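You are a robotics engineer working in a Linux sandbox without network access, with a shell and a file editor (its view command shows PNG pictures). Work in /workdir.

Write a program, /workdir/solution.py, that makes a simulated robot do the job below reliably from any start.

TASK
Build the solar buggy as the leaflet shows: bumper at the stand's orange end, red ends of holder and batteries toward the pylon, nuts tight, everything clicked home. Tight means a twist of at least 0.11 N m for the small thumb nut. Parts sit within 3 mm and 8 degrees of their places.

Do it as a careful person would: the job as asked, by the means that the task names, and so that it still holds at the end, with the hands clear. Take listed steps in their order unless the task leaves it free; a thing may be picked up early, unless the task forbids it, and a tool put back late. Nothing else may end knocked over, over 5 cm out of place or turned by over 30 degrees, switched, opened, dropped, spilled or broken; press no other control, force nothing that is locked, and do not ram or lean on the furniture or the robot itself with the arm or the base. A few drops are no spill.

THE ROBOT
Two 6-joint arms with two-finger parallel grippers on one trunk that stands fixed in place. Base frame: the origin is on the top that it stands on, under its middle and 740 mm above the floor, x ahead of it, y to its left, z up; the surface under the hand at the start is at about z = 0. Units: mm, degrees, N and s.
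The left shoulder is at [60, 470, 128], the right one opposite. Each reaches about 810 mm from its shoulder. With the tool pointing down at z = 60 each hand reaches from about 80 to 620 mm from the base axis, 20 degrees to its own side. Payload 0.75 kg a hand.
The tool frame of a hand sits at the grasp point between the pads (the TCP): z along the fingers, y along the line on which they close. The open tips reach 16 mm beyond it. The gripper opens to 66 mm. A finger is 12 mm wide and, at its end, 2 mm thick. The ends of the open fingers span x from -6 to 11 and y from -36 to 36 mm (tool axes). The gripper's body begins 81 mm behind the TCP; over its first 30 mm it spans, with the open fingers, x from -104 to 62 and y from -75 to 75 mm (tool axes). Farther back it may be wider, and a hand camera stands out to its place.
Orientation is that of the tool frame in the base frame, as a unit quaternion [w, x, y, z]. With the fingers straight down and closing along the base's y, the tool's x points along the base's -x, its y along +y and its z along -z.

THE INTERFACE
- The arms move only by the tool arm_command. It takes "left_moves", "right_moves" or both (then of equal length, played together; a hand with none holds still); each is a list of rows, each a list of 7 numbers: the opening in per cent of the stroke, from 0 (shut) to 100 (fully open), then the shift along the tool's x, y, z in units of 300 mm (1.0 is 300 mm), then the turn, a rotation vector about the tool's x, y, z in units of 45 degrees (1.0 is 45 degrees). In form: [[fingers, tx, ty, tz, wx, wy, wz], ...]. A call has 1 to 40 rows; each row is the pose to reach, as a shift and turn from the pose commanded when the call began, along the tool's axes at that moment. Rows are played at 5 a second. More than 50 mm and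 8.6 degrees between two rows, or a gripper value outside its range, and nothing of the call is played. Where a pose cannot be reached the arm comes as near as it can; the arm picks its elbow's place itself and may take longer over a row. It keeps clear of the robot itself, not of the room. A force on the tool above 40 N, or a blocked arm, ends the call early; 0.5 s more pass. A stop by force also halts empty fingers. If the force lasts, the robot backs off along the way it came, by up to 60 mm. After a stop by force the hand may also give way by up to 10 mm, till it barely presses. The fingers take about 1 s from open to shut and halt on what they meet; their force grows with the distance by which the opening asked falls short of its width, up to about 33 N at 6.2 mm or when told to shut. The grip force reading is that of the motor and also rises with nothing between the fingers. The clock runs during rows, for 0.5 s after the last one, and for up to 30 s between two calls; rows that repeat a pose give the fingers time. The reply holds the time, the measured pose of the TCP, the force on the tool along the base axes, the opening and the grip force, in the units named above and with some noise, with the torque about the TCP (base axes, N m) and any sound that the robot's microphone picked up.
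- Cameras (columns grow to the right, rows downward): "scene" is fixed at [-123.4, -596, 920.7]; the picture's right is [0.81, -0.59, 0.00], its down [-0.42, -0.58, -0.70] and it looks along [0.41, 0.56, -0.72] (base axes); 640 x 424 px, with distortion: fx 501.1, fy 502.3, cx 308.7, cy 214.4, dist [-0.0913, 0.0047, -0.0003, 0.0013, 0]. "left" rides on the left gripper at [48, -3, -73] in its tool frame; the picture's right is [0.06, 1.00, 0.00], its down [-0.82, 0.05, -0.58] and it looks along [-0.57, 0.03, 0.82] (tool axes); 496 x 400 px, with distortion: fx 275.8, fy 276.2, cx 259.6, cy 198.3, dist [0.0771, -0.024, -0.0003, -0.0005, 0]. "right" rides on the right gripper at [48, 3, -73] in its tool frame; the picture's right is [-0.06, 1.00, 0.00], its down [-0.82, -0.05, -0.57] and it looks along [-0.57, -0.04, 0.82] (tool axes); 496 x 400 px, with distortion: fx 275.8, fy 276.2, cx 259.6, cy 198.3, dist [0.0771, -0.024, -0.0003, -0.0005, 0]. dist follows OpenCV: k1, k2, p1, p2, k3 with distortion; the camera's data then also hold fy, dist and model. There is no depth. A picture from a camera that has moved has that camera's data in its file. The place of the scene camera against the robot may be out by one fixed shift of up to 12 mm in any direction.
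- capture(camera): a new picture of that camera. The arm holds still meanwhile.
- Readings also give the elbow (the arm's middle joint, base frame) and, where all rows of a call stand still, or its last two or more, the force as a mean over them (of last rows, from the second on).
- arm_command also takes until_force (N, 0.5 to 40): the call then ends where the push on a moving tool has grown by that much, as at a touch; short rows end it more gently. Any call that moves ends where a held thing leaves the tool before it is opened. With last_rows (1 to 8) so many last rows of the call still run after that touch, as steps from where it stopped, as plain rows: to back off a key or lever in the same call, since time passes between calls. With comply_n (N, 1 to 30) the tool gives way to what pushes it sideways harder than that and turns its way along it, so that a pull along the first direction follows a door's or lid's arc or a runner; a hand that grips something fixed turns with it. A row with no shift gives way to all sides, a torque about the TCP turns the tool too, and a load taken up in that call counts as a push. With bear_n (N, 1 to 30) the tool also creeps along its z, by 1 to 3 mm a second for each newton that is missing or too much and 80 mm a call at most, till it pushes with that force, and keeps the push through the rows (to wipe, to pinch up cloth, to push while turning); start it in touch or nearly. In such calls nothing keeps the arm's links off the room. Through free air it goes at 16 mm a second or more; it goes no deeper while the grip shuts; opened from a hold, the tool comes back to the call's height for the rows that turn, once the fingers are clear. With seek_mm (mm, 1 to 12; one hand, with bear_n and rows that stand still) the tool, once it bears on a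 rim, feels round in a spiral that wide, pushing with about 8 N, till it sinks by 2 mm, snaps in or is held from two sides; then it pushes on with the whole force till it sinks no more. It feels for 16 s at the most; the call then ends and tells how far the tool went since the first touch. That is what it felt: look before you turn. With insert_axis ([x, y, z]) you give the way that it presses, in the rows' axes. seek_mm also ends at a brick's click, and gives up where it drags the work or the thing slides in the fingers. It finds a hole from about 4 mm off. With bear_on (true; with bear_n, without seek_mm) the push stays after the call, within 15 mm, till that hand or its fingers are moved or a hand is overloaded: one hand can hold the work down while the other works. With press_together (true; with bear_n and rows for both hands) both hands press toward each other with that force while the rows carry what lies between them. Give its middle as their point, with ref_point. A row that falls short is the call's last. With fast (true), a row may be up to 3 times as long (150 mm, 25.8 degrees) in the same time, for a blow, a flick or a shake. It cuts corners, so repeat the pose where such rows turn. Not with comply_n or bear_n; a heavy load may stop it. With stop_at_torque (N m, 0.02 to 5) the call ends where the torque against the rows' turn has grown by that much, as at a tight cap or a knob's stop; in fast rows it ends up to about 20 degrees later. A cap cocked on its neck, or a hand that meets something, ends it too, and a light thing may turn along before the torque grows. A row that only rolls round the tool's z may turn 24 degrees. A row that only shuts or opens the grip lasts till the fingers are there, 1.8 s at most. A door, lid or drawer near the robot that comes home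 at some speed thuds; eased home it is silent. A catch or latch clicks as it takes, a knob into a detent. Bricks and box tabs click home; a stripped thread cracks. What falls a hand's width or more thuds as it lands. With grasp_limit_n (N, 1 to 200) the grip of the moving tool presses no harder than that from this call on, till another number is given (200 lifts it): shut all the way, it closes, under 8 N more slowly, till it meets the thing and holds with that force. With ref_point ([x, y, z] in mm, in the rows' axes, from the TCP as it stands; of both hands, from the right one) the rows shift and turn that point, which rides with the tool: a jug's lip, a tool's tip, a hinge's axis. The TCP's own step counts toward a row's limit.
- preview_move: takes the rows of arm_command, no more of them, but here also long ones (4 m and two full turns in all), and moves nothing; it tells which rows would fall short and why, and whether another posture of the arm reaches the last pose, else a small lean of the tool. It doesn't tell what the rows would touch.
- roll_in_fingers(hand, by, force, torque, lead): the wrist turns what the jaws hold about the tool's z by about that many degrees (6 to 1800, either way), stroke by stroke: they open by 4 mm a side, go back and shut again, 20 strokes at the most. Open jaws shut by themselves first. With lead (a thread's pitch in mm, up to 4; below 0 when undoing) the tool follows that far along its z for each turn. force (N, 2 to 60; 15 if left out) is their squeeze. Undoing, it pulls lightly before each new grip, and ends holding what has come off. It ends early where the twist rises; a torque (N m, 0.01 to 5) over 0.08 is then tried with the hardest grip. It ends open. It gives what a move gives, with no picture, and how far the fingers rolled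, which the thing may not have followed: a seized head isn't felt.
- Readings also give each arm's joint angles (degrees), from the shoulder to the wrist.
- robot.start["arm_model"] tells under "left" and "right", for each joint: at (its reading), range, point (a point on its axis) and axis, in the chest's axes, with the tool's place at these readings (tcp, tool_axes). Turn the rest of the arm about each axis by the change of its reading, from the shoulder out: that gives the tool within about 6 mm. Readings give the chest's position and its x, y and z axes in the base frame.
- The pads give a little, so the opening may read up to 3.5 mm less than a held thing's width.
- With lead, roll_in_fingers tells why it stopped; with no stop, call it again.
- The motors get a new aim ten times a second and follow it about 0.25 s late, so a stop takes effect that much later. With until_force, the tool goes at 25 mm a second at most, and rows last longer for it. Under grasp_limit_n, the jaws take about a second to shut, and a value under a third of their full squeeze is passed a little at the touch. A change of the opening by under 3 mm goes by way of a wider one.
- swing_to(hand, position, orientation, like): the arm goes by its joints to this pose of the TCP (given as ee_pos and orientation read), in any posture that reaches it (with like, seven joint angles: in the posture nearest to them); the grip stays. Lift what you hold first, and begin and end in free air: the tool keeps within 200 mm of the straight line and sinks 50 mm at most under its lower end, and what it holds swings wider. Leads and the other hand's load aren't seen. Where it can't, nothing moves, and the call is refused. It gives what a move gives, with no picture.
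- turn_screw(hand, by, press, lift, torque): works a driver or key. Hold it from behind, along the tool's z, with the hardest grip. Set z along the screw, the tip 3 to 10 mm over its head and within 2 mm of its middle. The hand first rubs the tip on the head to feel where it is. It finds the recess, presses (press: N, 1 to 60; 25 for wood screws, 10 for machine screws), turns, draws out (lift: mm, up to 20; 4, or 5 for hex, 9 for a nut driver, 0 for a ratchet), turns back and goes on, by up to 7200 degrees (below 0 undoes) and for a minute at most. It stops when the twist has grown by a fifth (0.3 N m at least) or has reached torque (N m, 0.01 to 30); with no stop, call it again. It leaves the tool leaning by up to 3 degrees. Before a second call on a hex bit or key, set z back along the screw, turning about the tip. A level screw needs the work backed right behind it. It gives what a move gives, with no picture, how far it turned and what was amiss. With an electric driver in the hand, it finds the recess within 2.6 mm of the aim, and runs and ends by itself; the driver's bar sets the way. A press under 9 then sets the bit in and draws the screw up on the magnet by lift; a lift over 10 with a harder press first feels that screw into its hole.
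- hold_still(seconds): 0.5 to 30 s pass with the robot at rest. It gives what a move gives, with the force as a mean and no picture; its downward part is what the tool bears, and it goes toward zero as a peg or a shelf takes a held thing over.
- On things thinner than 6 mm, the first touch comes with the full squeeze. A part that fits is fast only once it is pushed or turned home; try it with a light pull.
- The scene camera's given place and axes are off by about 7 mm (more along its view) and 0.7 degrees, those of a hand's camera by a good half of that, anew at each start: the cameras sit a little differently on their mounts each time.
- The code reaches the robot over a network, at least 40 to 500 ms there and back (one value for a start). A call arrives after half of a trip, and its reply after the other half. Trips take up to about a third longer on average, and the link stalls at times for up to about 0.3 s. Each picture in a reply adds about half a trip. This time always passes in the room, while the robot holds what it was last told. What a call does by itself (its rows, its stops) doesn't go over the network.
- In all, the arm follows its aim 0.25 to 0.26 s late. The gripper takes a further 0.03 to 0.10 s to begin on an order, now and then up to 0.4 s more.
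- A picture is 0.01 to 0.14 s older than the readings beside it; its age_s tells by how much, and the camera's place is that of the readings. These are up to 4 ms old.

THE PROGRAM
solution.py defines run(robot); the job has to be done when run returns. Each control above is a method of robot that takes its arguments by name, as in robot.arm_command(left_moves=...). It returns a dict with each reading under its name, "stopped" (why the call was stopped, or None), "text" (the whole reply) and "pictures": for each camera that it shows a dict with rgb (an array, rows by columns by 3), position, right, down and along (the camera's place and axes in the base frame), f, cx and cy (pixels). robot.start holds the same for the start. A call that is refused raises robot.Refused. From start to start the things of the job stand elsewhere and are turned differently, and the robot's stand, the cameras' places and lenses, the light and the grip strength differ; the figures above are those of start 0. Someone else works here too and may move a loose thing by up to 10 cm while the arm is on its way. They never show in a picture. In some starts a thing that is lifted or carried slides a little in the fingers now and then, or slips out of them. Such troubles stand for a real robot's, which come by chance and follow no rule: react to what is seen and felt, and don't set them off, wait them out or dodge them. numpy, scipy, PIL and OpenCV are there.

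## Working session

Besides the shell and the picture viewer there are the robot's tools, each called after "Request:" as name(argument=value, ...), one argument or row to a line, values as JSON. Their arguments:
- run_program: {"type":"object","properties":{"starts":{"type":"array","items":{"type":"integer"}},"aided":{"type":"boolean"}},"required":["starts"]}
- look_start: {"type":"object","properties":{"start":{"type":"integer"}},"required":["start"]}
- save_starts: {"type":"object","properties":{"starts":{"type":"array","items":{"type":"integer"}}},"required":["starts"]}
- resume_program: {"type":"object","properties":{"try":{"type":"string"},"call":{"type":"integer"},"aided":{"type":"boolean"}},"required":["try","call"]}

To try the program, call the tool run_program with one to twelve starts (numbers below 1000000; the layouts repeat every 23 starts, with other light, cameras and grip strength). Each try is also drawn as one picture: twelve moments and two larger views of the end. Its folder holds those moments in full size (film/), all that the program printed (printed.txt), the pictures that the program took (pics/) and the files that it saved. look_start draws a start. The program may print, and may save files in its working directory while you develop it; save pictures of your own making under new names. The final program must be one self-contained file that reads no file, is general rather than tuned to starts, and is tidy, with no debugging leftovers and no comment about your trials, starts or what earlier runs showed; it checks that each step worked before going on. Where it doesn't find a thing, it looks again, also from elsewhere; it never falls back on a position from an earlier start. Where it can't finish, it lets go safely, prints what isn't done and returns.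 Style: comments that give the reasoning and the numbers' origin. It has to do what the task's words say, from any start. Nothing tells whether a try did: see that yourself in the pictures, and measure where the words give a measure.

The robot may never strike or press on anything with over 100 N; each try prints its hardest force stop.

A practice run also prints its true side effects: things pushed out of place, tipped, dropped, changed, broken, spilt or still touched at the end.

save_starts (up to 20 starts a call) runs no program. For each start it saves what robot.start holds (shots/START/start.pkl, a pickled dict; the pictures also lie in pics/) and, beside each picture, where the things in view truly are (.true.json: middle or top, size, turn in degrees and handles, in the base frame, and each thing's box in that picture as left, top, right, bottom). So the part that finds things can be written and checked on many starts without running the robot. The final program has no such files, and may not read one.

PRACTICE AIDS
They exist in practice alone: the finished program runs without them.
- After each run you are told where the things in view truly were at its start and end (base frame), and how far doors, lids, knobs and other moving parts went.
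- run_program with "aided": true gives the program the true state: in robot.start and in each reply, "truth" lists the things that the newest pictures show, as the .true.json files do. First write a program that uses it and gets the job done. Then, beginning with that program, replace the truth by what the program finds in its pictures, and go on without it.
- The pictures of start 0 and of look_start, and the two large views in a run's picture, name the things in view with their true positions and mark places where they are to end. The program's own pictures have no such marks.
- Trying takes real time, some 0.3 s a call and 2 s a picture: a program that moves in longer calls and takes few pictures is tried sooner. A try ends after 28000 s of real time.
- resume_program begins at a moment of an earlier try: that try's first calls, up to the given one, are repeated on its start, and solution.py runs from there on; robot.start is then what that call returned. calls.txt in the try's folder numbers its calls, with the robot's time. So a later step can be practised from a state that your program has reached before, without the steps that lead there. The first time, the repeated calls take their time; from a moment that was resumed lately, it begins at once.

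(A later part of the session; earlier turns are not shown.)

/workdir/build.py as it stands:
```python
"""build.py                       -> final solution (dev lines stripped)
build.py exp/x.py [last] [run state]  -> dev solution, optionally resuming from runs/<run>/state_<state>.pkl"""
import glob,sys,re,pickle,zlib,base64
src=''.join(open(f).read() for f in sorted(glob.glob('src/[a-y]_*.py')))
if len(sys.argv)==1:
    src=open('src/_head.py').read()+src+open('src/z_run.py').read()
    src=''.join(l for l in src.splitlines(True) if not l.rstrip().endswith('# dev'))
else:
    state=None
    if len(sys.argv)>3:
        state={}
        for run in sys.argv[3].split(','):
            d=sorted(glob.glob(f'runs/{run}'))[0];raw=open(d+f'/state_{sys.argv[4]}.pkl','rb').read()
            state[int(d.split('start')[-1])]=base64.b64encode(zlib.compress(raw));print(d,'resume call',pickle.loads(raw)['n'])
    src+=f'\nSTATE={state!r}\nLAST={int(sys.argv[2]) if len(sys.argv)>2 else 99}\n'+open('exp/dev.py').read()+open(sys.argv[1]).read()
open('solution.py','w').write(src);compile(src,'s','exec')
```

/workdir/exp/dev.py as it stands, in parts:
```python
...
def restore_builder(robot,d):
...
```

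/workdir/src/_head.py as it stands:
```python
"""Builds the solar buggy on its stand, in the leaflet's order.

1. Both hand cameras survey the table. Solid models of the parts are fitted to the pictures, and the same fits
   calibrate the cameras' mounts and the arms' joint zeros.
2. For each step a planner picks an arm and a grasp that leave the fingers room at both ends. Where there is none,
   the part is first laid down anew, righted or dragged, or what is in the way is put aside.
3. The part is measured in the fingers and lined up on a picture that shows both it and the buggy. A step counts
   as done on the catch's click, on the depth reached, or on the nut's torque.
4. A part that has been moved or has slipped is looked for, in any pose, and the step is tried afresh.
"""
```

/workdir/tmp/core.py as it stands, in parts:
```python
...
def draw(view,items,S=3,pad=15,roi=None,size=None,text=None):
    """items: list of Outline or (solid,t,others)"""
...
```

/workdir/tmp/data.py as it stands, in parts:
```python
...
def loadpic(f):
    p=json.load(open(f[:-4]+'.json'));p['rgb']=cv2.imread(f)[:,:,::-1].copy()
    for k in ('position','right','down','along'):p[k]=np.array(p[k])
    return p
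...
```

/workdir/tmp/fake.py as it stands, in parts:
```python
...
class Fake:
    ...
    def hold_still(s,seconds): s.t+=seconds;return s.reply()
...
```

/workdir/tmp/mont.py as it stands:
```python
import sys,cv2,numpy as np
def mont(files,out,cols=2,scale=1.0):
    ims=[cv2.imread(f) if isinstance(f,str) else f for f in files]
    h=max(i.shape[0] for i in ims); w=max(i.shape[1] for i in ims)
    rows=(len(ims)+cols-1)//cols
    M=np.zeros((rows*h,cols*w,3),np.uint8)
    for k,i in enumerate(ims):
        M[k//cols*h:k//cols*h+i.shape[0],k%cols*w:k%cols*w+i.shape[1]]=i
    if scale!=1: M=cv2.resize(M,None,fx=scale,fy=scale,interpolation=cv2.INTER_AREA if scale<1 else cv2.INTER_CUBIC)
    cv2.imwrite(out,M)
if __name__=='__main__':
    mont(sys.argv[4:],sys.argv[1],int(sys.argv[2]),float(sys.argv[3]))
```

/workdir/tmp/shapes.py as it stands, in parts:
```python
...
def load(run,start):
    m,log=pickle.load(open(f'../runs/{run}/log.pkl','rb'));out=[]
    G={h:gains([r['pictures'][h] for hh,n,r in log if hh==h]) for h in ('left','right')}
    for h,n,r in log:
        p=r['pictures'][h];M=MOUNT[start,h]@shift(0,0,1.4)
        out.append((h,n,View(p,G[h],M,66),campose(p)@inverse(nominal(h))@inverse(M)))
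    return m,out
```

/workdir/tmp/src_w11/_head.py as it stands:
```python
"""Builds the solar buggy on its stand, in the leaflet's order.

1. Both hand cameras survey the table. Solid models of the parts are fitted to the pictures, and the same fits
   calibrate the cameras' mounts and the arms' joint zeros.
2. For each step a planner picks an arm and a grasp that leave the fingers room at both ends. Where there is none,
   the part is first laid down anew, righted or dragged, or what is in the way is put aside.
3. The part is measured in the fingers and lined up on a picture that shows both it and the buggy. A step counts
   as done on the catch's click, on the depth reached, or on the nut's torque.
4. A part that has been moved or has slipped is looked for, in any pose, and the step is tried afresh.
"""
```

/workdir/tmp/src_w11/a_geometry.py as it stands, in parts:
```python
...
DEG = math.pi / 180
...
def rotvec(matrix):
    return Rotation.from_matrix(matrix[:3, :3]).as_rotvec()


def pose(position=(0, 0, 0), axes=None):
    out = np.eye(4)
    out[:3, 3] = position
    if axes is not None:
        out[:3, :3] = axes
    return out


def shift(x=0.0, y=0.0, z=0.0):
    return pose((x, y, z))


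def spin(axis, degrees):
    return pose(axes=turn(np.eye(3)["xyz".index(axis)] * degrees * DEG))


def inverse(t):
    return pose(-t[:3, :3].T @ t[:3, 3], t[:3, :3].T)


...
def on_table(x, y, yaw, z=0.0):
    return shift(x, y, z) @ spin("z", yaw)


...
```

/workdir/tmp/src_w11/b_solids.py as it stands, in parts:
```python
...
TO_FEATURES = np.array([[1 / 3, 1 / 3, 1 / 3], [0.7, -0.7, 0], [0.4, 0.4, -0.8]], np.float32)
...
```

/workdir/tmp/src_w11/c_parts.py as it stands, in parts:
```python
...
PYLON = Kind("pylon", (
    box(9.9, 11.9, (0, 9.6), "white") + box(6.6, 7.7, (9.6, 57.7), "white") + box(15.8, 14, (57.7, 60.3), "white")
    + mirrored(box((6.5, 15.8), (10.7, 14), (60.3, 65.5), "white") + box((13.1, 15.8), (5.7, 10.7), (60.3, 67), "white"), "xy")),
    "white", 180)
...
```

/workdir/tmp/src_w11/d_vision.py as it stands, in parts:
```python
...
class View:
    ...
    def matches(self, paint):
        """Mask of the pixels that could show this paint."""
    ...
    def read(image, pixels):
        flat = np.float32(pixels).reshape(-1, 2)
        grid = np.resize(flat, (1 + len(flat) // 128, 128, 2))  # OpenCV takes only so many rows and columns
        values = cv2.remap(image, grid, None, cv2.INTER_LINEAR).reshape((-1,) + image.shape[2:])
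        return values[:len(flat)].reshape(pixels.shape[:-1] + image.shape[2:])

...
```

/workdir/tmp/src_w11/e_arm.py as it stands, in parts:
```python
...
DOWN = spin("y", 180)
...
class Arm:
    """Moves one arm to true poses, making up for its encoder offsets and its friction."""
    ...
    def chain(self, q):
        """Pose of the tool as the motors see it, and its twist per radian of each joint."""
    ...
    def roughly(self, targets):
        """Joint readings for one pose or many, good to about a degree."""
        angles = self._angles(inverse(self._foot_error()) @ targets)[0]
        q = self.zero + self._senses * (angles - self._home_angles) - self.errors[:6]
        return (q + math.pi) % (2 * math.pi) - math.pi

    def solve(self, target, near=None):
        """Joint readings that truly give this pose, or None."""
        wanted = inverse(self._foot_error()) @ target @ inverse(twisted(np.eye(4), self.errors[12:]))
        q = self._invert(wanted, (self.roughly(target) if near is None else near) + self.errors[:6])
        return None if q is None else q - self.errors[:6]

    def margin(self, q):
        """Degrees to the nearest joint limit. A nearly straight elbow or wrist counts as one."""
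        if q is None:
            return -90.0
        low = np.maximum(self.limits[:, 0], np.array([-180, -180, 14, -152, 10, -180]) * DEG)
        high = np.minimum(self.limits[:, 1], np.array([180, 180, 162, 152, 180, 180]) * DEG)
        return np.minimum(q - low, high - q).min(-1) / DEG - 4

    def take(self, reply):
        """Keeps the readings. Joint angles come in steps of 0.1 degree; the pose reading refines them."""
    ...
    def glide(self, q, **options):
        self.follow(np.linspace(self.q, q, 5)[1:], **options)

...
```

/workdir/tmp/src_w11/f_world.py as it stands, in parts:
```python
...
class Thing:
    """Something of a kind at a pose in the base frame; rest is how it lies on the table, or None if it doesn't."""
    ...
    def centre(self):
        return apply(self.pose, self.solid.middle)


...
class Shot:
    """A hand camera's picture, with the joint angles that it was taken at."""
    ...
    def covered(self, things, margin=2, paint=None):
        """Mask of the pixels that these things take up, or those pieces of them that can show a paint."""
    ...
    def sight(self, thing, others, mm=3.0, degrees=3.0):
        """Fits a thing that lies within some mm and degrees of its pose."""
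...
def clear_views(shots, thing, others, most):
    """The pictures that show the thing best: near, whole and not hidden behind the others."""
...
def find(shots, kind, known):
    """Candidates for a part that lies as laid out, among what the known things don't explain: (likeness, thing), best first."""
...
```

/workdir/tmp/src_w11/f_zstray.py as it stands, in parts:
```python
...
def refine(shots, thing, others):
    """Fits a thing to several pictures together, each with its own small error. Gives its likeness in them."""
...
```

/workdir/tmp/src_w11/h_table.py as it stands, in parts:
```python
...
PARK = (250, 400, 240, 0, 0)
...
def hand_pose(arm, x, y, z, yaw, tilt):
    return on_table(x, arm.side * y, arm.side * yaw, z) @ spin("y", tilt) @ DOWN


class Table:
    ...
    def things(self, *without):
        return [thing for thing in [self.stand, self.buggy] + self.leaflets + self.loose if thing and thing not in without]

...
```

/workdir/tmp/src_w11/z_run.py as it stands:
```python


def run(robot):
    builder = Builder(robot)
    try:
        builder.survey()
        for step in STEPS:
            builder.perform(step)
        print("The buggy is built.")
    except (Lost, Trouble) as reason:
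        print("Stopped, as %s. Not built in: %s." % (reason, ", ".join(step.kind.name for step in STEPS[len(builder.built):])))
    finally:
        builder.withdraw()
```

```bash
cd /workdir; cat src/f_world.py
```

```text
# --------------------------------------------------------------------- world
# Where things lie and how the arms are out of true is worked out together, from
# all pictures that show things at rest.

FLAT = [0, 1, 5]  # the parts of a twist that are free on the table: x, y and heading
SHOT_SPREAD = spread(1.0, 0.3)  # what is left of an arm's error once it is calibrated


class Thing:
    """Something of a kind at a pose in the base frame; rest is how it lies on the table, or None if it doesn't."""

    def __init__(self, kind, t, rest="as laid out"):
        self.kind, self.solid, self.pose = kind, kind.solid, t
        self.rest = kind.laid_out if rest == "as laid out" else rest
        self.was_sought = False

    def spread(self, mm, degrees):
        """Covariance of its twist: on the table it is free mainly along that."""
        if self.rest:
            turned = carry_twist(pose(axes=self.pose[:3, :3]))
            return turned @ spread([mm, mm, 1.5], [0.5, 0.5, degrees]) @ turned.T
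        centred = carry_twist(pose(-self.solid.middle))
        return centred @ spread(mm, degrees) @ centred.T

    def centre(self):
        return apply(self.pose, self.solid.middle)


def shows(name, paints, upward):
    """Which faces show a paint. White stands out from the table only on those that the light falls on."""
    return (paints == PAINT_INDEX[name]) & ((upward > 0.6) | (name != "white"))


class Shot:
    """A hand camera's picture, with the joint angles that it was taken at."""

    def __init__(self, arm, q, gap, picture):
        self.arm, self.q, self.gap = arm, q, gap
        self.view = View(picture, arm.gains, inverse(arm.mount), gap)
        self.twist = np.zeros(6)
        self.sightings = []
        self.n = SPY and SPY.n  # dev

    def tool(self):
        return twisted(self.arm.tool(self.q), self.twist)

    def camera(self):
        return self.tool() @ self.arm.mount

    def project(self, points):
        """Pixels of points in the base frame, and which of them are in view."""
        seen = apply(inverse(self.camera()), points)
        pixels = self.view.pixels(seen)
        return pixels, self.view.is_free(pixels) & (np.abs(seen[..., :2]).max(-1) < 1.1 * seen[..., 2])

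    def share_in_view(self, thing):
        corners = apply(thing.pose, (thing.solid.corners + 0.2 * thing.solid.middle) / 1.2)
        return self.project(corners)[1].mean()

    def scene(self, things, near=None):
        """The things as seen from this camera; with near, only those in line with that one."""
        to_camera = inverse(self.camera())

        def overlaps(a, b):
            to_a, to_b = apply(to_camera, a.centre()), apply(to_camera, b.centre())
            sizes = a.solid.radius / np.linalg.norm(to_a) + b.solid.radius / np.linalg.norm(to_b)
            return a is not b and angle_between(to_a, to_b) * DEG < 1.2 * sizes
        return [(thing.solid, to_camera @ thing.pose) for thing in things if near is None or overlaps(thing, near)]

    def covered(self, things, margin=2, paint=None):
        """Mask of the pixels that these things take up, or those pieces of them that can show a paint."""
        mask = np.zeros_like(self.view.free)
        for solid, t in self.scene(things):
            chosen = np.isin(solid.paints, [PAINT_INDEX[paint], PAINT_INDEX["print"]]) if paint else slice(None)
            for corners in apply(t, solid.corners).reshape(-1, 8, 3)[chosen]:
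                if corners[:, 2].min() > 10:
                    cv2.fillConvexPoly(mask, cv2.convexHull(self.view.pixels(corners).round().astype(np.int32)), 1)
        return cv2.dilate(mask, np.ones((2 * margin + 1,) * 2, np.uint8)) > 0

    def on_plane(self, pixels, z):
        """Where the pixels' rays meet the level plane at z, and the area there that each covers."""
        camera, rays = self.camera(), self.view.rays(pixels)
        down = np.maximum(-(rays @ camera[2, :3]), 0.05)
        reach = (camera[2, 3] - z) / down
        return apply(camera, rays * reach[:, None]), (reach / self.view.focal[0]) ** 2 * rays[:, 2] ** 3 / down

    def window(self, solid, t, margin=3, most=900):
        """An even sample of the free pixels around a solid."""
        corners = self.view.pixels(apply(t, solid.corners))
        low = np.maximum(corners.min(0) - margin, 0).astype(int)
        high = np.minimum(corners.max(0) + margin, self.view.free.shape[::-1]).astype(int)
        step = max(1, math.ceil(math.sqrt(np.prod(np.maximum(high - low, 0)) / most)))
        v, u = (k.ravel() for k in np.mgrid[low[1]:max(high[1], low[1]):step, low[0]:max(high[0], low[0]):step])
        free = self.view.free[v, u] > 0
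        return u[free], v[free]

    def colour_match(self, kind, t, others=()):
        """How well the kind's paints at t (in the camera) cover the pixels of their colours, 0 to 1."""
        u, v = self.window(kind.solid, t, 4)
        if not len(u):
            return 0.0
        _, paint, normal, owner = cast([(kind.solid, t), *others], self.view.rays(np.c_[u, v]))
        both = either = 0
        for name in kind.colours:
            drawn = (owner == 0) & shows(name, paint, normal @ self.camera()[2, :3])
            seen = self.view.matches(name)[v, u] & (owner <= 0)
            both, either = both + (drawn & seen).sum(), either + (drawn | seen).sum()
        return both / (either + 1)

    def sight(self, thing, others, mm=3.0, degrees=3.0):
        """Fits a thing that lies within some mm and degrees of its pose."""
        t, scene = inverse(self.camera()) @ thing.pose, self.scene(others, thing)
        reach = min(1.5 + 2 * mm * self.view.focal[0] / np.linalg.norm(apply(t, thing.solid.middle)), 16)
        found = fit(self.view, thing.solid, t, thing.spread(mm, degrees), reach, scene)
        found.likeness = found.quality * self.colour_match(thing.kind, found.pose, scene) ** 0.5
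        return found


@functools.lru_cache(None)
def key_face(kind):
    """Middle and area of a laid-out part's first colour as seen from straight above."""
    solid = kind.solid
    step, eye = max(0.5, solid.radius / 40), 5000 * UP
    x, y = np.meshgrid(*(np.arange(solid.low[k] + step / 2, solid.high[k], step) for k in (0, 1)))
    rays = unit(np.c_[x.ravel(), y.ravel(), 0 * x.ravel()] - eye)
    depth, paint, _ = solid.cast(eye, rays)
    keyed = np.isfinite(depth) & (paint == PAINT_INDEX[kind.colours[0]])
    return apply(kind.laid_out.pose, (eye + rays[keyed] * depth[keyed, None]).mean(0)), keyed.sum() * step ** 2


def on_the_table(point):
    """The part of the table that the arms can reach."""
    return 30 < point[0] < 740 and abs(point[1]) < 620


def guesses(shot, kind, mask):
    """For each patch in a mask of the first colour: (overlap, thing) for poses that would cover it, best first."""
    joined = cv2.morphologyEx(mask.astype(np.uint8), cv2.MORPH_CLOSE, np.ones((3, 3), np.uint8))
    count, labels, stats, _ = cv2.connectedComponentsWithStats(joined)
    middle, area = key_face(kind)
    to_camera = inverse(shot.camera())
    for label in range(1, count):
        if stats[label, 4] < 8:
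            continue
        v, u = np.nonzero(labels == label)
        thinning = 1 + len(u) // 500
        points, cover = shot.on_plane(np.c_[u, v][::thinning], middle[2])
        centre = cover @ points / cover.sum()
        if not 0.3 < cover.sum() * thinning / area < 3 + 60 * middle[2] / area or not on_the_table(centre):
            continue
        if kind.solid.radius > 55:
            x, y = np.linalg.eigh(np.cov(points[:, :2].T, aweights=cover))[1][:, 1]
            yaws = math.degrees(math.atan2(y, x)) + np.arange(0, kind.symmetry, 90 if kind is AXLE else 180)
        else:
            yaws = np.arange(0, kind.symmetry or 1, 18)
        found = []
        for yaw in yaws:
            t = on_table(*centre[:2], yaw) @ shift(-middle[0], -middle[1]) @ kind.laid_out.pose
            overlap = 0
            for _ in range(4 if kind.solid.radius > 100 else 2):
                u, v = shot.window(kind.solid, to_camera @ t, 6, 500)
                if not len(u):
                    break
                _, paint, normal, _ = cast([(kind.solid, to_camera @ t)], shot.view.rays(np.c_[u, v]))
                drawn = shows(kind.colours[0], paint, normal @ to_camera[:3, 2])
                if not drawn.any():
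                    break
                overlap = (drawn & mask[v, u]).sum() / (drawn | (labels[v, u] == label)).sum()
                there, cover = shot.on_plane(np.c_[u, v][drawn], centre[2])
                t = shift(*centre - cover @ there / cover.sum()) @ t
            found.append((overlap * (0.5 + shot.colour_match(kind, to_camera @ t)) / 1.5, Thing(kind, t)))
        yield sorted(found, key=lambda pair: -pair[0])


def laid_down(thing, t):
    """The thing at the pose nearest to t that its rest allows."""
    if not thing.rest:
        return Thing(thing.kind, t, None)
    level = t @ inverse(thing.rest.pose)
    return Thing(thing.kind, on_table(level[0, 3], level[1, 3], heading(level)) @ thing.rest.pose, thing.rest)


def adjust(arms, shots, rounds=4):
    """Least squares over the arms' errors, the sighted things' places and each picture's own small error."""
    shots = [shot for shot in shots if shot.sightings]
    things = list(dict.fromkeys(thing for shot in shots for thing, _ in shot.sightings))
    first_thing = 18 * len(arms)
    size = first_thing + 3 * len(things)
    for round_number in range(rounds):
        stiffness = np.r_[np.tile(Arm.ERROR_SIZES ** -2.0, len(arms)), np.tile([1e-4, 1e-4, 1.0], len(things))]
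        normal, pull = np.diag(stiffness), np.zeros(size)
        pull[:first_thing] = -stiffness[:first_thing] * np.concatenate([arm.errors for arm in arms])
        eliminated = []
        for shot in shots:
            tool, arm_rows = shot.tool(), shot.arm.error_rows(shot.q)
            own = np.linalg.inv(SHOT_SPREAD)
            own_pull, mixed = -own @ shot.twist, np.zeros((6, size))
            for thing, found in shot.sightings:
                expected = inverse(tool @ shot.arm.mount) @ thing.pose
                seen = thing.kind.nearest_twin(found.pose, expected)
                change = carry_twist(inverse(found.pose) @ seen)
                weight = np.linalg.inv(change @ np.linalg.inv(found.information + 1e-6 * np.eye(6)) @ change.T + spread(0.15, 0.1))
                miss = twist_between(expected, seen)
                if round_number:
                    weight /= 1 + miss @ weight @ miss / 12
                by_tool, rows = -carry_twist(inverse(tool) @ thing.pose), np.zeros((6, size))
                rows[:, 18 * arms.index(shot.arm):][:, :18] = by_tool @ arm_rows
                rows[:, first_thing + 3 * things.index(thing):][:, :3] = carry_twist(thing.rest.pose)[:, FLAT]
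                normal += rows.T @ weight @ rows
                pull += rows.T @ weight @ miss
                own += by_tool.T @ weight @ by_tool
                own_pull += by_tool.T @ weight @ miss
                mixed += by_tool.T @ weight @ rows
            eliminated.append(np.linalg.solve(own, np.c_[own_pull, mixed]))
            pull -= mixed.T @ eliminated[-1][:, 0]
            normal -= mixed.T @ eliminated[-1][:, 1:]
        step = np.linalg.solve(normal, pull)
        for k, arm in enumerate(arms):
            arm.errors = arm.errors + step[18 * k:][:18]
        for k, thing in enumerate(things):
            x, y, yaw = step[first_thing + 3 * k:][:3]
            thing.pose = thing.pose @ inverse(thing.rest.pose) @ on_table(x, y, yaw / DEG) @ thing.rest.pose
        for shot, solved in zip(shots, eliminated):
            shot.twist = shot.twist + solved[:, 0] - solved[:, 1:] @ step


def find_landmark(shots, kind):
    """Finds the stand or the chassis while the arms' errors are still unknown; notes the sightings."""
    sightings = []
    for shot in shots:
        for options in guesses(shot, kind, shot.view.matches(kind.colours[0])):
            if options[0][0] > 0.45:
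                found = max((fit_from_afar(shot.view, kind.solid, inverse(shot.camera()) @ thing.pose, spread(10, 3), 12)
                             for _, thing in options), key=lambda f: f.quality)
                if found.quality > 0.55:
                    sightings.append((shot, found))
    if not sightings:
        return None
    shot, best = max(sightings, key=lambda pair: pair[1].quality ** 3 * pair[1].runs)
    thing = laid_down(Thing(kind, np.eye(4)), shot.camera() @ best.pose)
    for shot, found in sightings:
        off = twist_between(thing.pose, shot.camera() @ found.pose)
        if np.linalg.norm(off[:3]) < 90 and abs(off[5]) < 25 * DEG:
            shot.sightings.append((thing, found))
    return thing


def clear_views(shots, thing, others, most):
    """The pictures that show the thing best: near, whole and not hidden behind the others."""
    ranked = []
    for shot in shots:
        share = shot.share_in_view(thing)
        if share > 0.3:
            middle = apply(inverse(shot.camera()), thing.centre())
            distance = np.linalg.norm(middle)
            hidden = cast(shot.scene(others, thing), unit(middle)[None])[0][0] < distance - thing.solid.radius
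            if distance < 600 and not hidden:
                ranked.append((share ** 2 / distance, shot))
    return [shot for _, shot in sorted(ranked, key=lambda pair: -pair[0])[:most]]


def find(shots, kind, known):
    """Candidates for a part that lies as laid out, among what the known things don't explain: (likeness, thing), best first."""
    seeds = []
    for shot in shots:
        ignored = shot.covered(known)
        # A black part in a shadow stands out only by being darker still.
        for paint in ("black", "shaded black") if kind.colours[0] == "black" else kind.colours[:1]:
            for options in guesses(shot, kind, shot.view.matches(paint) & ~ignored):
                seeds += [(overlap * shot.share_in_view(thing), shot, thing) for overlap, thing in options[:3] if overlap > 0.2]
    candidates, tried = [], []
    for _, shot, thing in sorted(seeds, key=lambda seed: -seed[0]):
        def close(other, mm, degrees):
            off = twist_between(thing.pose, kind.nearest_twin(other.pose, thing.pose))
            return np.linalg.norm(off[:3]) < mm and np.linalg.norm(off[3:]) < degrees * DEG
        if sum(close(other, 15, 360) for other in tried) >= 6 or len(tried) >= 30 or any(
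                close(other, 8, 25) and likeness > 0.6 for likeness, other in candidates):
            continue
        tried.append(thing)
        found = shot.sight(thing, known, 3, 12)
        if found.likeness > 0.3:
            thing = laid_down(thing, shot.camera() @ found.pose)
            views = [other for other in clear_views(shots, thing, known, 5) if other is not shot][:4]
            likenesses = [found.likeness] + [other.sight(thing, known, 4, 4).likeness for other in views]
            # Shadows or fingers may spoil a view or two.
            candidates.append((np.mean(sorted(likenesses)[-3:]) * (1 - 0.15 / len(likenesses)), thing))
    distinct = []
    for likeness, thing in sorted(candidates, key=lambda pair: -pair[0]):
        if all(np.linalg.norm(other.centre() - thing.centre()) > min(kind.solid.high - kind.solid.low) for _, other in distinct):
            distinct.append((likeness, thing))
    return distinct


def resight(shots, things, others, mm):
    """Notes the things' sightings afresh in the pictures that show them best."""
    for thing in things:
        for shot in shots:
            shot.sightings = [pair for pair in shot.sightings if pair[0] is not thing]
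        large = thing.solid.radius > 100
        for shot in clear_views(shots, thing, others, 16 if large else 7):
            found = shot.sight(thing, others, mm, 1 if large else 3)
            if found.quality > 0.5 and found.runs >= (60 if large else 10):
                shot.sightings.append((thing, found))


# ----------------------------------------------------------------- obstacles

GRID = 3.0
GRID_X, GRID_Y = np.meshgrid(np.arange(30, 800, GRID), np.arange(-700, 760, GRID), indexing="ij")


def votes(shots, masks, points):
    """In how many pictures each point falls on the mask."""
    count = np.zeros(len(points))
    for shot, mask in zip(shots, masks):
        pixels, in_view = shot.project(points)
        count += in_view & View.lies_on(mask, pixels)
    return count


def find_leaflets(shots):
    """A leaflet stands where the table looks warm, like paper; its sheet leans back from the front edge."""
    floor = np.stack([GRID_X, GRID_Y, 0 * GRID_X], -1)
    warmth, total = 0 * GRID_X, 0 * GRID_X + 1e-9
    for shot in shots:
        pixels, in_view = shot.project(floor)
        light, a, b = shot.view.read(cv2.GaussianBlur(shot.view.features, (0, 0), 1.0), pixels).transpose(2, 0, 1)
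        weight = (in_view & (light > 60) & (np.hypot(a, b) < 0.14 * light)) / ((floor - shot.camera()[:3, 3]) ** 2).sum(-1)
        warmth, total = warmth + weight * (0.34 * a + 0.94 * b) / (light + 12), total + weight
    # Paper's warmth is about 0.04 and the table's 0.
    foot = cv2.morphologyEx(np.uint8(warmth > 0.022 * total), cv2.MORPH_OPEN, np.ones((3, 3)))
    _, labels, stats, _ = cv2.connectedComponentsWithStats(cv2.morphologyEx(foot, cv2.MORPH_CLOSE, np.ones((3, 3))))
    leaflets = []
    for label in np.flatnonzero(stats[1:, 4] * GRID ** 2 > 12000) + 1:
        cells = np.c_[GRID_X[labels == label], GRID_Y[labels == label]]
        # The front edge is the line facing the robot with most cells right behind it and fewest before it.
        options = []
        for yaw in np.arange(-8, 8.1, 0.5):
            depth = cells @ spin("z", yaw)[:2, 0]
            options += [(((depth >= front) & (depth < front + 15)).sum() - 2 * ((depth < front) & (depth > front - 15)).sum(), yaw, front)
                        for front in depth.min() + np.arange(0, 90, 1.5)]
        _, yaw, front = max(options)
        depth, side = (cells @ spin("z", yaw)[:2, :2]).T
        ends = np.percentile(side[(depth > front) & (depth < front + 60)], [0.5, 99.5])
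        if front > 400:
            leaflets.append(Thing(leaflet(ends[1] - ends[0] + 6), spin("z", yaw) @ shift(front - 1.5, ends.mean())))
    return leaflets


def relief(things):
    """The heights of the things over the grid."""
    heights, cells = np.zeros(GRID_X.size), np.c_[GRID_X.ravel(), GRID_Y.ravel(), 0 * GRID_X.ravel()]
    for thing in things:
        corners = apply(thing.pose, thing.solid.corners)
        under = np.flatnonzero(((cells >= corners.min(0)) & (cells <= corners.max(0)))[:, :2].all(1))
        eye = thing.centre() + 1e5 * UP
        rays = unit(cells[under] - eye)
        depth = thing.solid.cast(apply(inverse(thing.pose), eye), rays @ thing.pose[:3, :3])[0]
        heights[under] = np.maximum(heights[under], eye[2] + depth * rays[:, 2])
    return heights.reshape(GRID_X.shape).astype(np.float32)


def widened(heights, mm):
    return cv2.dilate(heights, cv2.getStructuringElement(cv2.MORPH_ELLIPSE, (2 * round(mm / GRID) + 1,) * 2))


def height_at(heights, points):
    i, j = (np.clip((points[..., k] - grid[0, 0]) / GRID + 0.5, 0, grid.shape[k] - 1).astype(int)
            for k, grid in enumerate((GRID_X, GRID_Y)))
    return heights[i, j]


def clutter(shots, known):
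    """Heights of whatever else stands on the table: all that no picture shows to be bare table or air."""
    covers = [shot.covered(known, 3) for shot in shots]
    bare = [cv2.erode(shot.view.matches("table").astype(np.uint8), np.ones((3, 3))) for shot in shots]
    solid = [~(shot.view.matches("table") | cover) for shot, cover in zip(shots, covers)]
    heights, cells = np.zeros(GRID_X.size), np.arange(GRID_X.size)
    for z in range(2, 90, 6):
        points = np.c_[GRID_X.ravel()[cells], GRID_Y.ravel()[cells], 0 * cells + z]
        cells = cells[(votes(shots, bare, points) == 0) & (votes(shots, solid, points) >= 2)]
        heights[cells] = z + 4
    heights = heights.reshape(GRID_X.shape).astype(np.float32)
    # Shadows at the foot of known things aren't clutter.
    cells = np.c_[GRID_X[heights > 0], GRID_Y[heights > 0], 0 * GRID_X[heights > 0] + 3]
    nearest = np.min([thing.solid.distance(apply(inverse(thing.pose), cells)) for thing in known], 0)
    heights[heights > 0] *= nearest > 6
    return cv2.morphologyEx(heights, cv2.MORPH_OPEN, np.ones((2, 2)))
```

```bash
cd /workdir/tmp; export OMP_NUM_THREADS=1 OPENBLAS_NUM_THREADS=1; cat data.py | head -30; cat x3.py | head -40; cat > q1.py <<'EOF'
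from core import *
from data import loadpic
def survey_shots(run,upto=10**9):
    d=sorted(glob.glob(f'/workdir/runs/{run}'))[0]
    b=restore_builder(None,pickle.load(open(d+'/state_0.pkl','rb')));arms={a.name:a for a in b.arms}
    caps=[int(l.split()[0]) for l in open(d+'/calls.txt') if 'capture' in l];pics=[f for f in sorted(glob.glob(d+'/pics/*.png'),key=lambda f:int(os.path.basename(f).split('_')[0])) if '/000_' not in f]
    shots=[]
    for n,f in zip(caps,pics):
        if n>upto: break
        p=loadpic(f);a=arms[f.split('_')[-1][:-4]]
        given=loadpic(d+f'/pics/000_{a.name}.png')
        shots.append((n,a,p))
    return b,shots
if __name__=='__main__':
    b,S=survey_shots('034_start48',50)
    mont([cv2.resize(p['rgb'][:,:,::-1],None,fx=.8,fy=.8) for n,a,p in S if a.name=='right'][1:10],'m.png',3)
EOF
python3 q1.py
```

```text
from core import *
def nominal(h):
    s=1 if h=='left' else -1
    return pose([47.7,-2.85*s,-73.2],Rotation.from_matrix(np.array([[0.06*s,0.9982,0],[-0.8169,0.049*s,-0.5746],[-0.5736,0.0347*s,0.8184]]).T).as_matrix())
class Rb:
    def __init__(s,k): s.start=pickle.load(open(f'/workdir/shots/{k}/start.pkl','rb'))
def loadpic(f):
    p=json.load(open(f[:-4]+'.json'));p['rgb']=cv2.imread(f)[:,:,::-1].copy()
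    for k in ('position','right','down','along'):p[k]=np.array(p[k])
    return p
def survey(k):
    rb=Rb(k)
    if k>=10: return rb,pickle.load(open(f'/workdir/runs/013_start{k}/log.pkl','rb'))[1]
    arms={n:Arm(rb,n) for n in ('left','right')};log=[]
    for f in sorted(glob.glob(f'/workdir/runs/012_start{k}/pics/*.png'))[3:]:
        h='left' if 'left' in f else 'right';p=loadpic(f)
        log.append((h,arms[h].solve(campose(p)@inverse(nominal(h))),p))
    return rb,log
def truth(k):
    out=[]
    for f in glob.glob(f'/workdir/shots/{k}/**/*.true.json',recursive=True):
        j=json.load(open(f))
        for t in (j if isinstance(j,list) else j.get('things',j)):
            if not any(o['name']==t['name'] and o['centre']==t['centre'] for o in out): out.append(t)
    return out
if __name__=='__main__':
    print(truth(0)[:3]);print([len(truth(k)) for k in range(20)])
    ims=[]
    for k in range(0,20):
        rb,log=survey(k)
from w1 import *
import core
def job(k):
    arms,shots=setup(k);t0=time.time();b=Table.__new__(Table);b.arms=arms;b.stand=b.buggy=None;b.leaflets=[];b.loose=[];out=[]
    core.note=lambda *a,**kw:out.append(' '.join(map(fmt,a)))
    b.stand,ch=(find_landmark(shots,kk) for kk in (STAND,CHASSIS));b.chart(shots,ch);bad=''
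    for t in truth(k):
        kind,T=truepose(t);c=[x for x in b.loose if x.kind is kind]
        e=min(([np.linalg.norm((x.pose-T)[:2,3]),np.linalg.norm(twist_between(T,kind.nearest_twin(x.pose,T))[3:])/DEG] for x in c),default=[99,99])
        if e[0]>16 or e[1]>6: bad+=f' {kind.name}:{e[0]:.0f}/{e[1]:.0f}'
    print(k,round(time.time()-t0),len(b.loose),[t.kind.name for t in b.loose if not t.rest],out,'BAD'+bad if bad else '',flush=True)
    return [a.errors for a in arms],[s.twist for s in shots],[(t.kind.name,t.pose) for t in [b.stand]+b.loose],[(2*l.solid.high[1],l.pose) for l in b.leaflets],b.heights
if __name__=='__main__':
    ks=list(map(int,sys.argv[1:])) or range(20)
    old=pickle.load(open('chart.pkl','rb')) if os.path.exists('chart.pkl') else {}
    old.update(zip(ks,multiprocessing.Pool(2).map(job,ks,1)));pickle.dump(old,open('chart.pkl','wb'))
```

View /workdir/tmp/m.png

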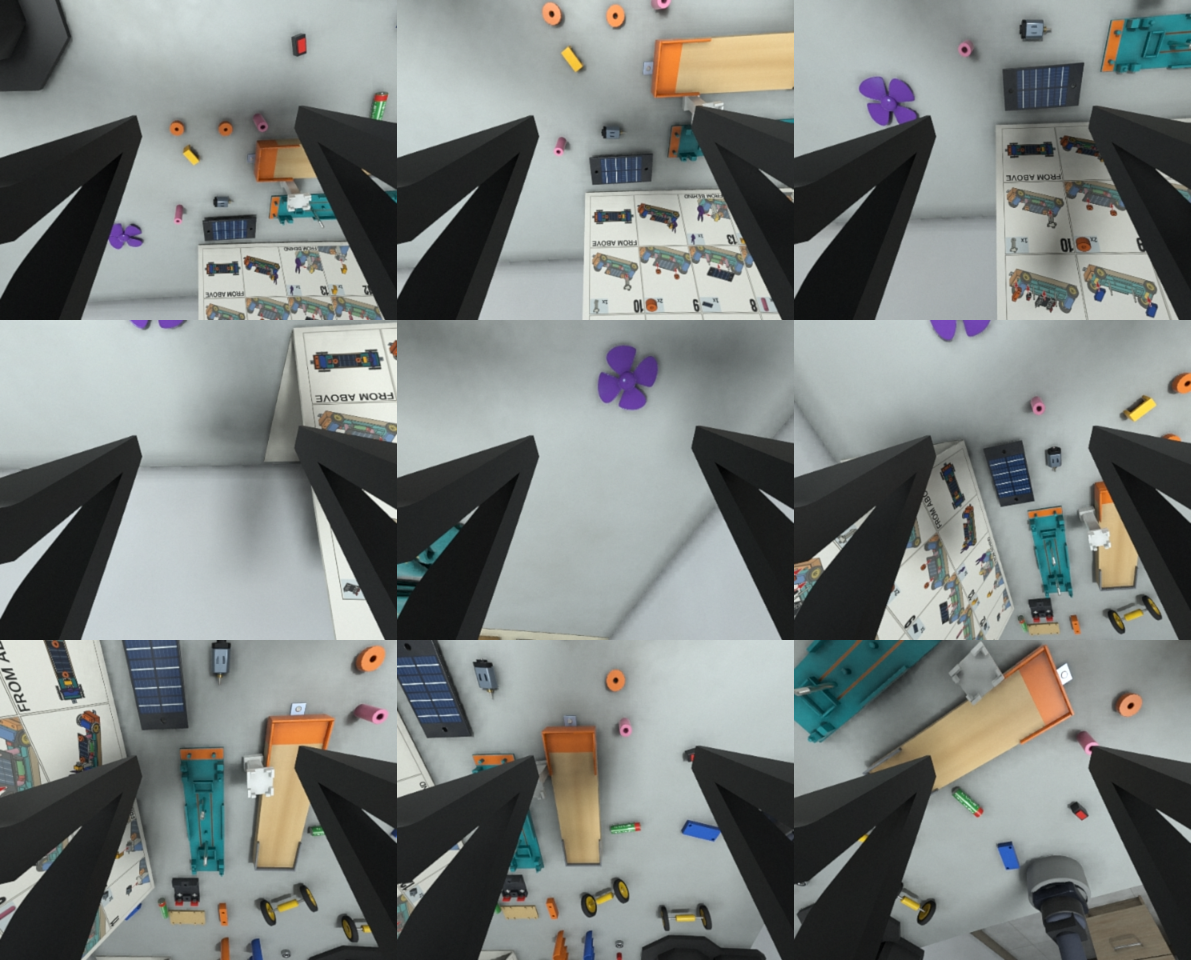

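```bash
cd /workdir/tmp; export OMP_NUM_THREADS=1 OPENBLAS_NUM_THREADS=1; grep -n "def matches" -B3 -A40 ../src/d_vision.py; cat > q1.py <<'EOF'
from core import *
from data import loadpic,nominal
import copy
def survey_shots(run,upto=10**9,state=0):
    d=sorted(glob.glob(f'/workdir/runs/{run}'))[0]
    b=restore_builder(None,pickle.load(open(d+f'/state_{state}.pkl','rb')));arms={a.name:a for a in b.arms}
    caps=[int(l.split()[0]) for l in open(d+'/calls.txt') if 'capture' in l];pics=[f for f in sorted(glob.glob(d+'/pics/*.png'),key=lambda f:int(os.path.basename(f).split('_')[0])) if '/000_' not in f]
    raw=open(d+'/raw.txt').read().split('\n#');txt={int(r.lstrip('#').split()[0]):r for r in raw}
    shots=[]
    for n,f in zip(caps,pics):
        if n>upto: break
        p=loadpic(f);a=arms[f.split('_')[-1][:-4]];t=txt[max(k for k in txt if k<n)]
        rep={l.split(':')[0]:eval(l.split(':')[1]) for l in t.splitlines() if l.startswith(a.name+'_') and ':' in l and l.split(':')[0].split('_',1)[1] in ('ee_pos','orientation','joint angles','finger_gap','force')}
        a.take(rep);s=Shot(a,a.q,a.gap,p);s.n=n;shots.append(s)
    return b,shots
if __name__=='__main__':
    b,S=survey_shots('034_start48')
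    known=b.things()
    th=Thing(PYLON,on_table(336,-73,0));ims=[]
    best=max(((np.mean([s.sight(Thing(PYLON,on_table(336,-73,y)),known,3,10).quality for s in clear_views(S,th,known,4)]),y) for y in range(0,180,15)));print(best)
    th=Thing(PYLON,on_table(336,-73,best[1]));print(refine(clear_views(S,th,known,5),th,known),th.pose[:3,3])
    for s in clear_views(S[:22],th,known,9):
        f=s.sight(th,known,2,3);print(s.n,round(f.quality,2),round(f.likeness,2),f.runs)
        im=draw(s.view,[(PYLON.solid,f.pose)],size=260,pad=20)
        feats=s.view.features;m=s.view.matches('white');ig=s.covered(known);s.view.features=feats.copy();s.view.features[m&~ig]=(np.array([255,0,0])@TO_FEATURES.T);s.view.features[m&ig]=(np.array([0,0,255])@TO_FEATURES.T)
        ims+=[im,draw(s.view,[(PYLON.solid,f.pose)],size=260,pad=20)];s.view.features=feats
    mont(ims,'m.png',6)
    print([(round(l,2),t.centre()) for l,t in find(S[:22],PYLON,known)])
EOF
python3 q1.py
```

```text
43-        self.features = features * np.float32(PAINTS["table"][0] / level)
44-        self._masks = {}
45-
46:    def matches(self, paint):
47-        """Mask of the pixels that could show this paint."""
48-        if paint not in self._masks:
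49-            light, a, b = cv2.split(cv2.GaussianBlur(self.features, (0, 0), 1.5 if paint == "table" else 0.7))
50-            hue, vividness = np.degrees(np.arctan2(b, a)), np.hypot(a, b) / (light + 12)
51-            (hue_from, hue_to), (dull, vivid), (dark, bright) = COLOUR_RANGES[paint]
52-            if paint == "white":  # it differs from the grey table only by being brighter than its surroundings
53-                dark = 1.13 * cv2.medianBlur(np.clip(light, 0, 255).astype(np.uint8), 61)
54-            self._masks[paint] = (((hue - hue_from) % 360 <= hue_to - hue_from) & (vividness >= dull) & (vividness <= vivid)
55-                                  & (light >= dark) & (light <= bright) & (self.free > 0))
56-        return self._masks[paint]
57-
58-    def pixels(self, points):
59-        flat = points[..., :2] / np.maximum(points[..., 2:], 1.0)
60-        x, y = flat[..., 0], flat[..., 1]
61-        k1, k2, p1, p2, _ = self.lens
62-        r2 = np.minimum(x * x + y * y, 2.0)
63-        bent = flat * (1 + k1 * r2 + k2 * r2 * r2)[..., None]
64-        bent += np.stack([2 * p1 * x * y + p2 * (r2 + 2 * x * x), p1 * (r2 + 2 * y * y) + 2 * p2 * x * y], -1)
65-        return bent * self.focal + self.centre
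66-
67-    def rays(self, pixels):
68-        flat = (np.reshape(pixels, (-1, 1, 2)) - self.centre) / self.focal
69-        flat = cv2.undistortPoints(flat.astype(float), np.eye(3), self.lens)[:, 0]
70-        return unit(np.c_[flat, np.ones(len(flat))])
71-
72-    @staticmethod
73-    def read(image, pixels):
74-        flat = np.float32(pixels).reshape(-1, 2)
75-        grid = np.resize(flat, (1 + len(flat) // 128, 128, 2))  # OpenCV takes only so many rows and columns
76-        values = cv2.remap(image, grid, None, cv2.INTER_LINEAR).reshape((-1,) + image.shape[2:])
77-        return values[:len(flat)].reshape(pixels.shape[:-1] + image.shape[2:])
78-
79-    @staticmethod
80-    def lies_on(mask, pixels):
81-        u, v = (np.clip(pixels[..., k] + 0.5, 0, mask.shape[1 - k] - 1).astype(int) for k in (0, 1))
82-        return mask[v, u] > 0
83-
84-    def is_free(self, pixels):
85-        return self.lies_on(self.free, pixels)
86-
(np.float64(0.7443175079079782), 105)
0.5797824458462028 [334.81 -71.26   0.  ]
47 0.82 0.42 56
43 0.73 0.66 98
20 0.64 0.48 89
41 0.69 0.49 86
31 0.63 0.46 64
22 0.62 0.42 85
26 0.73 0.38 34
24 0.65 0.36 57
[]
```

View /workdir/tmp/m.png

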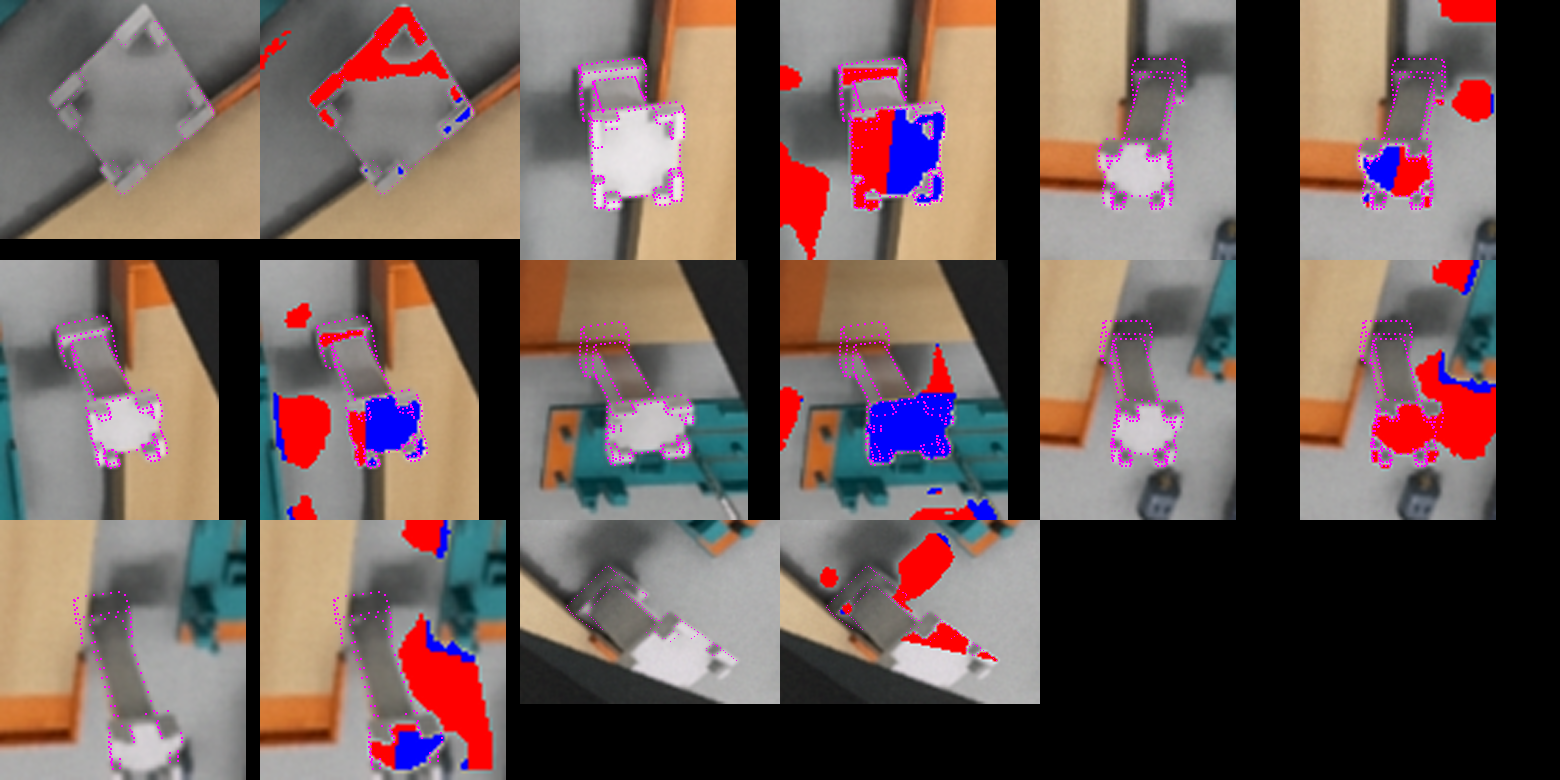

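```bash
cd /workdir; cat > exp/body.py <<'EOF'
def run(robot):
    out=open('body.txt','w');arms=[Arm(robot,n) for n in ('left','right')]
    for a in arms:
        a.take(robot.hold_still(seconds=0.5));a.glide(a.solve(hand_pose(a,*PARK)))
    arm=arms[1];first=True
    for centre,azs,name in (((60,-470),(0,20,45,70,90),'shoulder'),((0,0),(-90,-45,0,45),'trunk')):
      for az in azs:
        for z in (17,35,60):
          for yaw in (0,45,90,135,180,-90):
            for opening in (30,) if z!=17 else (30,66):
              d=spin('z',az)[:3,0];rs=np.arange(250,69,-10.)
              poses=[on_table(*(np.array(centre)+r*d[:2]),az+yaw,z)@DOWN for r in rs]
              if arm.margin(arm.roughly(poses[0]))<0: continue
              lead=[shift(z=200)@poses[0]];q0=arm.solve(lead[0])
              if q0 is None: continue
              way=[arm.chain(q)[0] for q in np.linspace(arm.aim,q0,9)[1:]]+[shift(z=100)@poses[0]]
              base=inverse(arm.chain(arm.aim)[0])
              rows=[[100*opening/66,*(base@t)[:3,3]/300,*rotvec(base@t)/(45*DEG)] for t in way+poses]
              try: txt=robot.preview_move(right_moves=[[float(v) for v in r] for r in rows])['text']
              except Exception as e: txt='ERR '+str(e)
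              out.write(f'## {name} az {az} z {z} yaw {yaw} open {opening}\n{txt}\n');out.flush()
EOF
python3 build.py exp/body.py 99
```

```text
(no output)
```

Request:
run_program(
  starts=[8],
)

```text
start 8: the program ran to its end; ended at 46 s after 170 calls; force stops 0; side effects: none; picture: runs/035_start8/film.png
truly, at the start (base frame, mm): buggy chassis middle [438.0, -101.0, 28.0], turned -95.0 degrees; wheel axle middle [180.0, -164.0, 22.0], turned 49.0 degrees; wheel axle middle [233.0, 47.0, 22.0], turned -27.0 degrees; panel spacer middle [332.0, -150.0, 18.0], turned 46.0 degrees; panel spacer middle [235.0, -301.0, 18.0], turned 177.0 degrees; roof panel middle [443.0, -295.0, 14.0], turned -96.0 degrees; buggy motor middle [367.0, -293.0, 8.0], turned 151.0 degrees; axle keeper middle [113.0, 111.0, 5.0], turned 5.0 degrees; axle keeper middle [78.0, -92.0, 5.0], turned 137.0 degrees; bumper middle [239.0, 145.0, 7.0], turned -157.0 degrees; twin cell holder middle [367.0, 98.0, 9.0], turned -96.0 degrees; solar battery middle [420.0, 260.0, 7.0], turned -7.0 degrees; solar battery middle [529.0, 210.0, 7.0], turned -152.0 degrees; switch block middle [210.0, -437.0, 9.0], turned -131.0 degrees; small thumb nut middle [283.0, -295.0, 7.0], turned -146.0 degrees; small thumb nut middle [300.0, -463.0, 7.0], turned -172.0 degrees
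truly, at the end (base frame, mm): buggy chassis middle [438.0, -101.0, 28.0], turned -95.0 degrees; wheel axle middle [180.0, -164.0, 22.0], turned 49.0 degrees; wheel axle middle [233.0, 47.0, 22.0], turned -27.0 degrees; panel spacer middle [332.0, -150.0, 18.0], turned 46.0 degrees; panel spacer middle [235.0, -301.0, 18.0], turned 177.0 degrees; roof panel middle [443.0, -295.0, 14.0], turned -96.0 degrees; buggy motor middle [367.0, -293.0, 8.0], turned 151.0 degrees; axle keeper middle [113.0, 111.0, 5.0], turned 5.0 degrees; axle keeper middle [78.0, -92.0, 5.0], turned 137.0 degrees; bumper middle [239.0, 145.0, 7.0], turned -157.0 degrees; twin cell holder middle [367.0, 98.0, 9.0], turned -96.0 degrees; solar battery middle [420.0, 260.0, 7.0], turned -7.0 degrees; switch block middle [210.0, -437.0, 9.0], turned -131.0 degrees; small thumb nut middle [283.0, -295.0, 7.0], turned -146.0 degrees; small thumb nut middle [300.0, -463.0, 7.0], turned -172.0 degrees; motor pylon middle [267.0, -350.0, 34.0], turned 170.0 degrees
```

```bash
cd /workdir; head -c 1500 runs/035_start8/body.txt; echo; grep -c "##" runs/035_start8/body.txt
```

```text
## shoulder az 0 z 17 yaw 0 open 30
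right hand would fall short: row 22, 23, 24, 25, 26, 27, 28 (row 22: the arm would meet the robot's body; short by 9.0 mm and 0.0 degrees; no clear posture reaches the last pose from here)
## shoulder az 0 z 17 yaw 0 open 66
right hand would fall short: row 22, 23, 24, 25, 26, 27, 28 (row 22: the arm would meet the robot's body; short by 9.0 mm and 0.0 degrees; no clear posture reaches the last pose from here)
## shoulder az 0 z 17 yaw 45 open 30
right hand would fall short: row 19, 20, 21, 22, 23, 24, 25, 26, 27, 28 (row 19: the arm would meet the robot's body; short by 12.0 mm and 0.0 degrees; no clear posture reaches the last pose from here)
## shoulder az 0 z 17 yaw 45 open 66
right hand would fall short: row 19, 20, 21, 22, 23, 24, 25, 26, 27, 28 (row 19: the arm would meet the robot's body; short by 12.0 mm and 0.0 degrees; no clear posture reaches the last pose from here)
## shoulder az 0 z 17 yaw 90 open 30
right hand would fall short: row 19, 20, 21, 22, 23, 24, 25, 26, 27, 28 (row 19: the arm would meet the robot's body; short by 13.0 mm and 0.0 degrees; no clear posture reaches the last pose from here)
## shoulder az 0 z 17 yaw 90 open 66
right hand would fall short: row 19, 20, 21, 22, 23, 24, 25, 26, 27, 28 (row 19: the arm would meet the robot's body; short by 13.0 mm and 0.0 degrees; no clear posture reaches the last pose from here)
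## shoulder az 0 z 17 yaw 135 open 30
right hand would fall short: row 19, 20, 21, 22, 23, 24,
166
```

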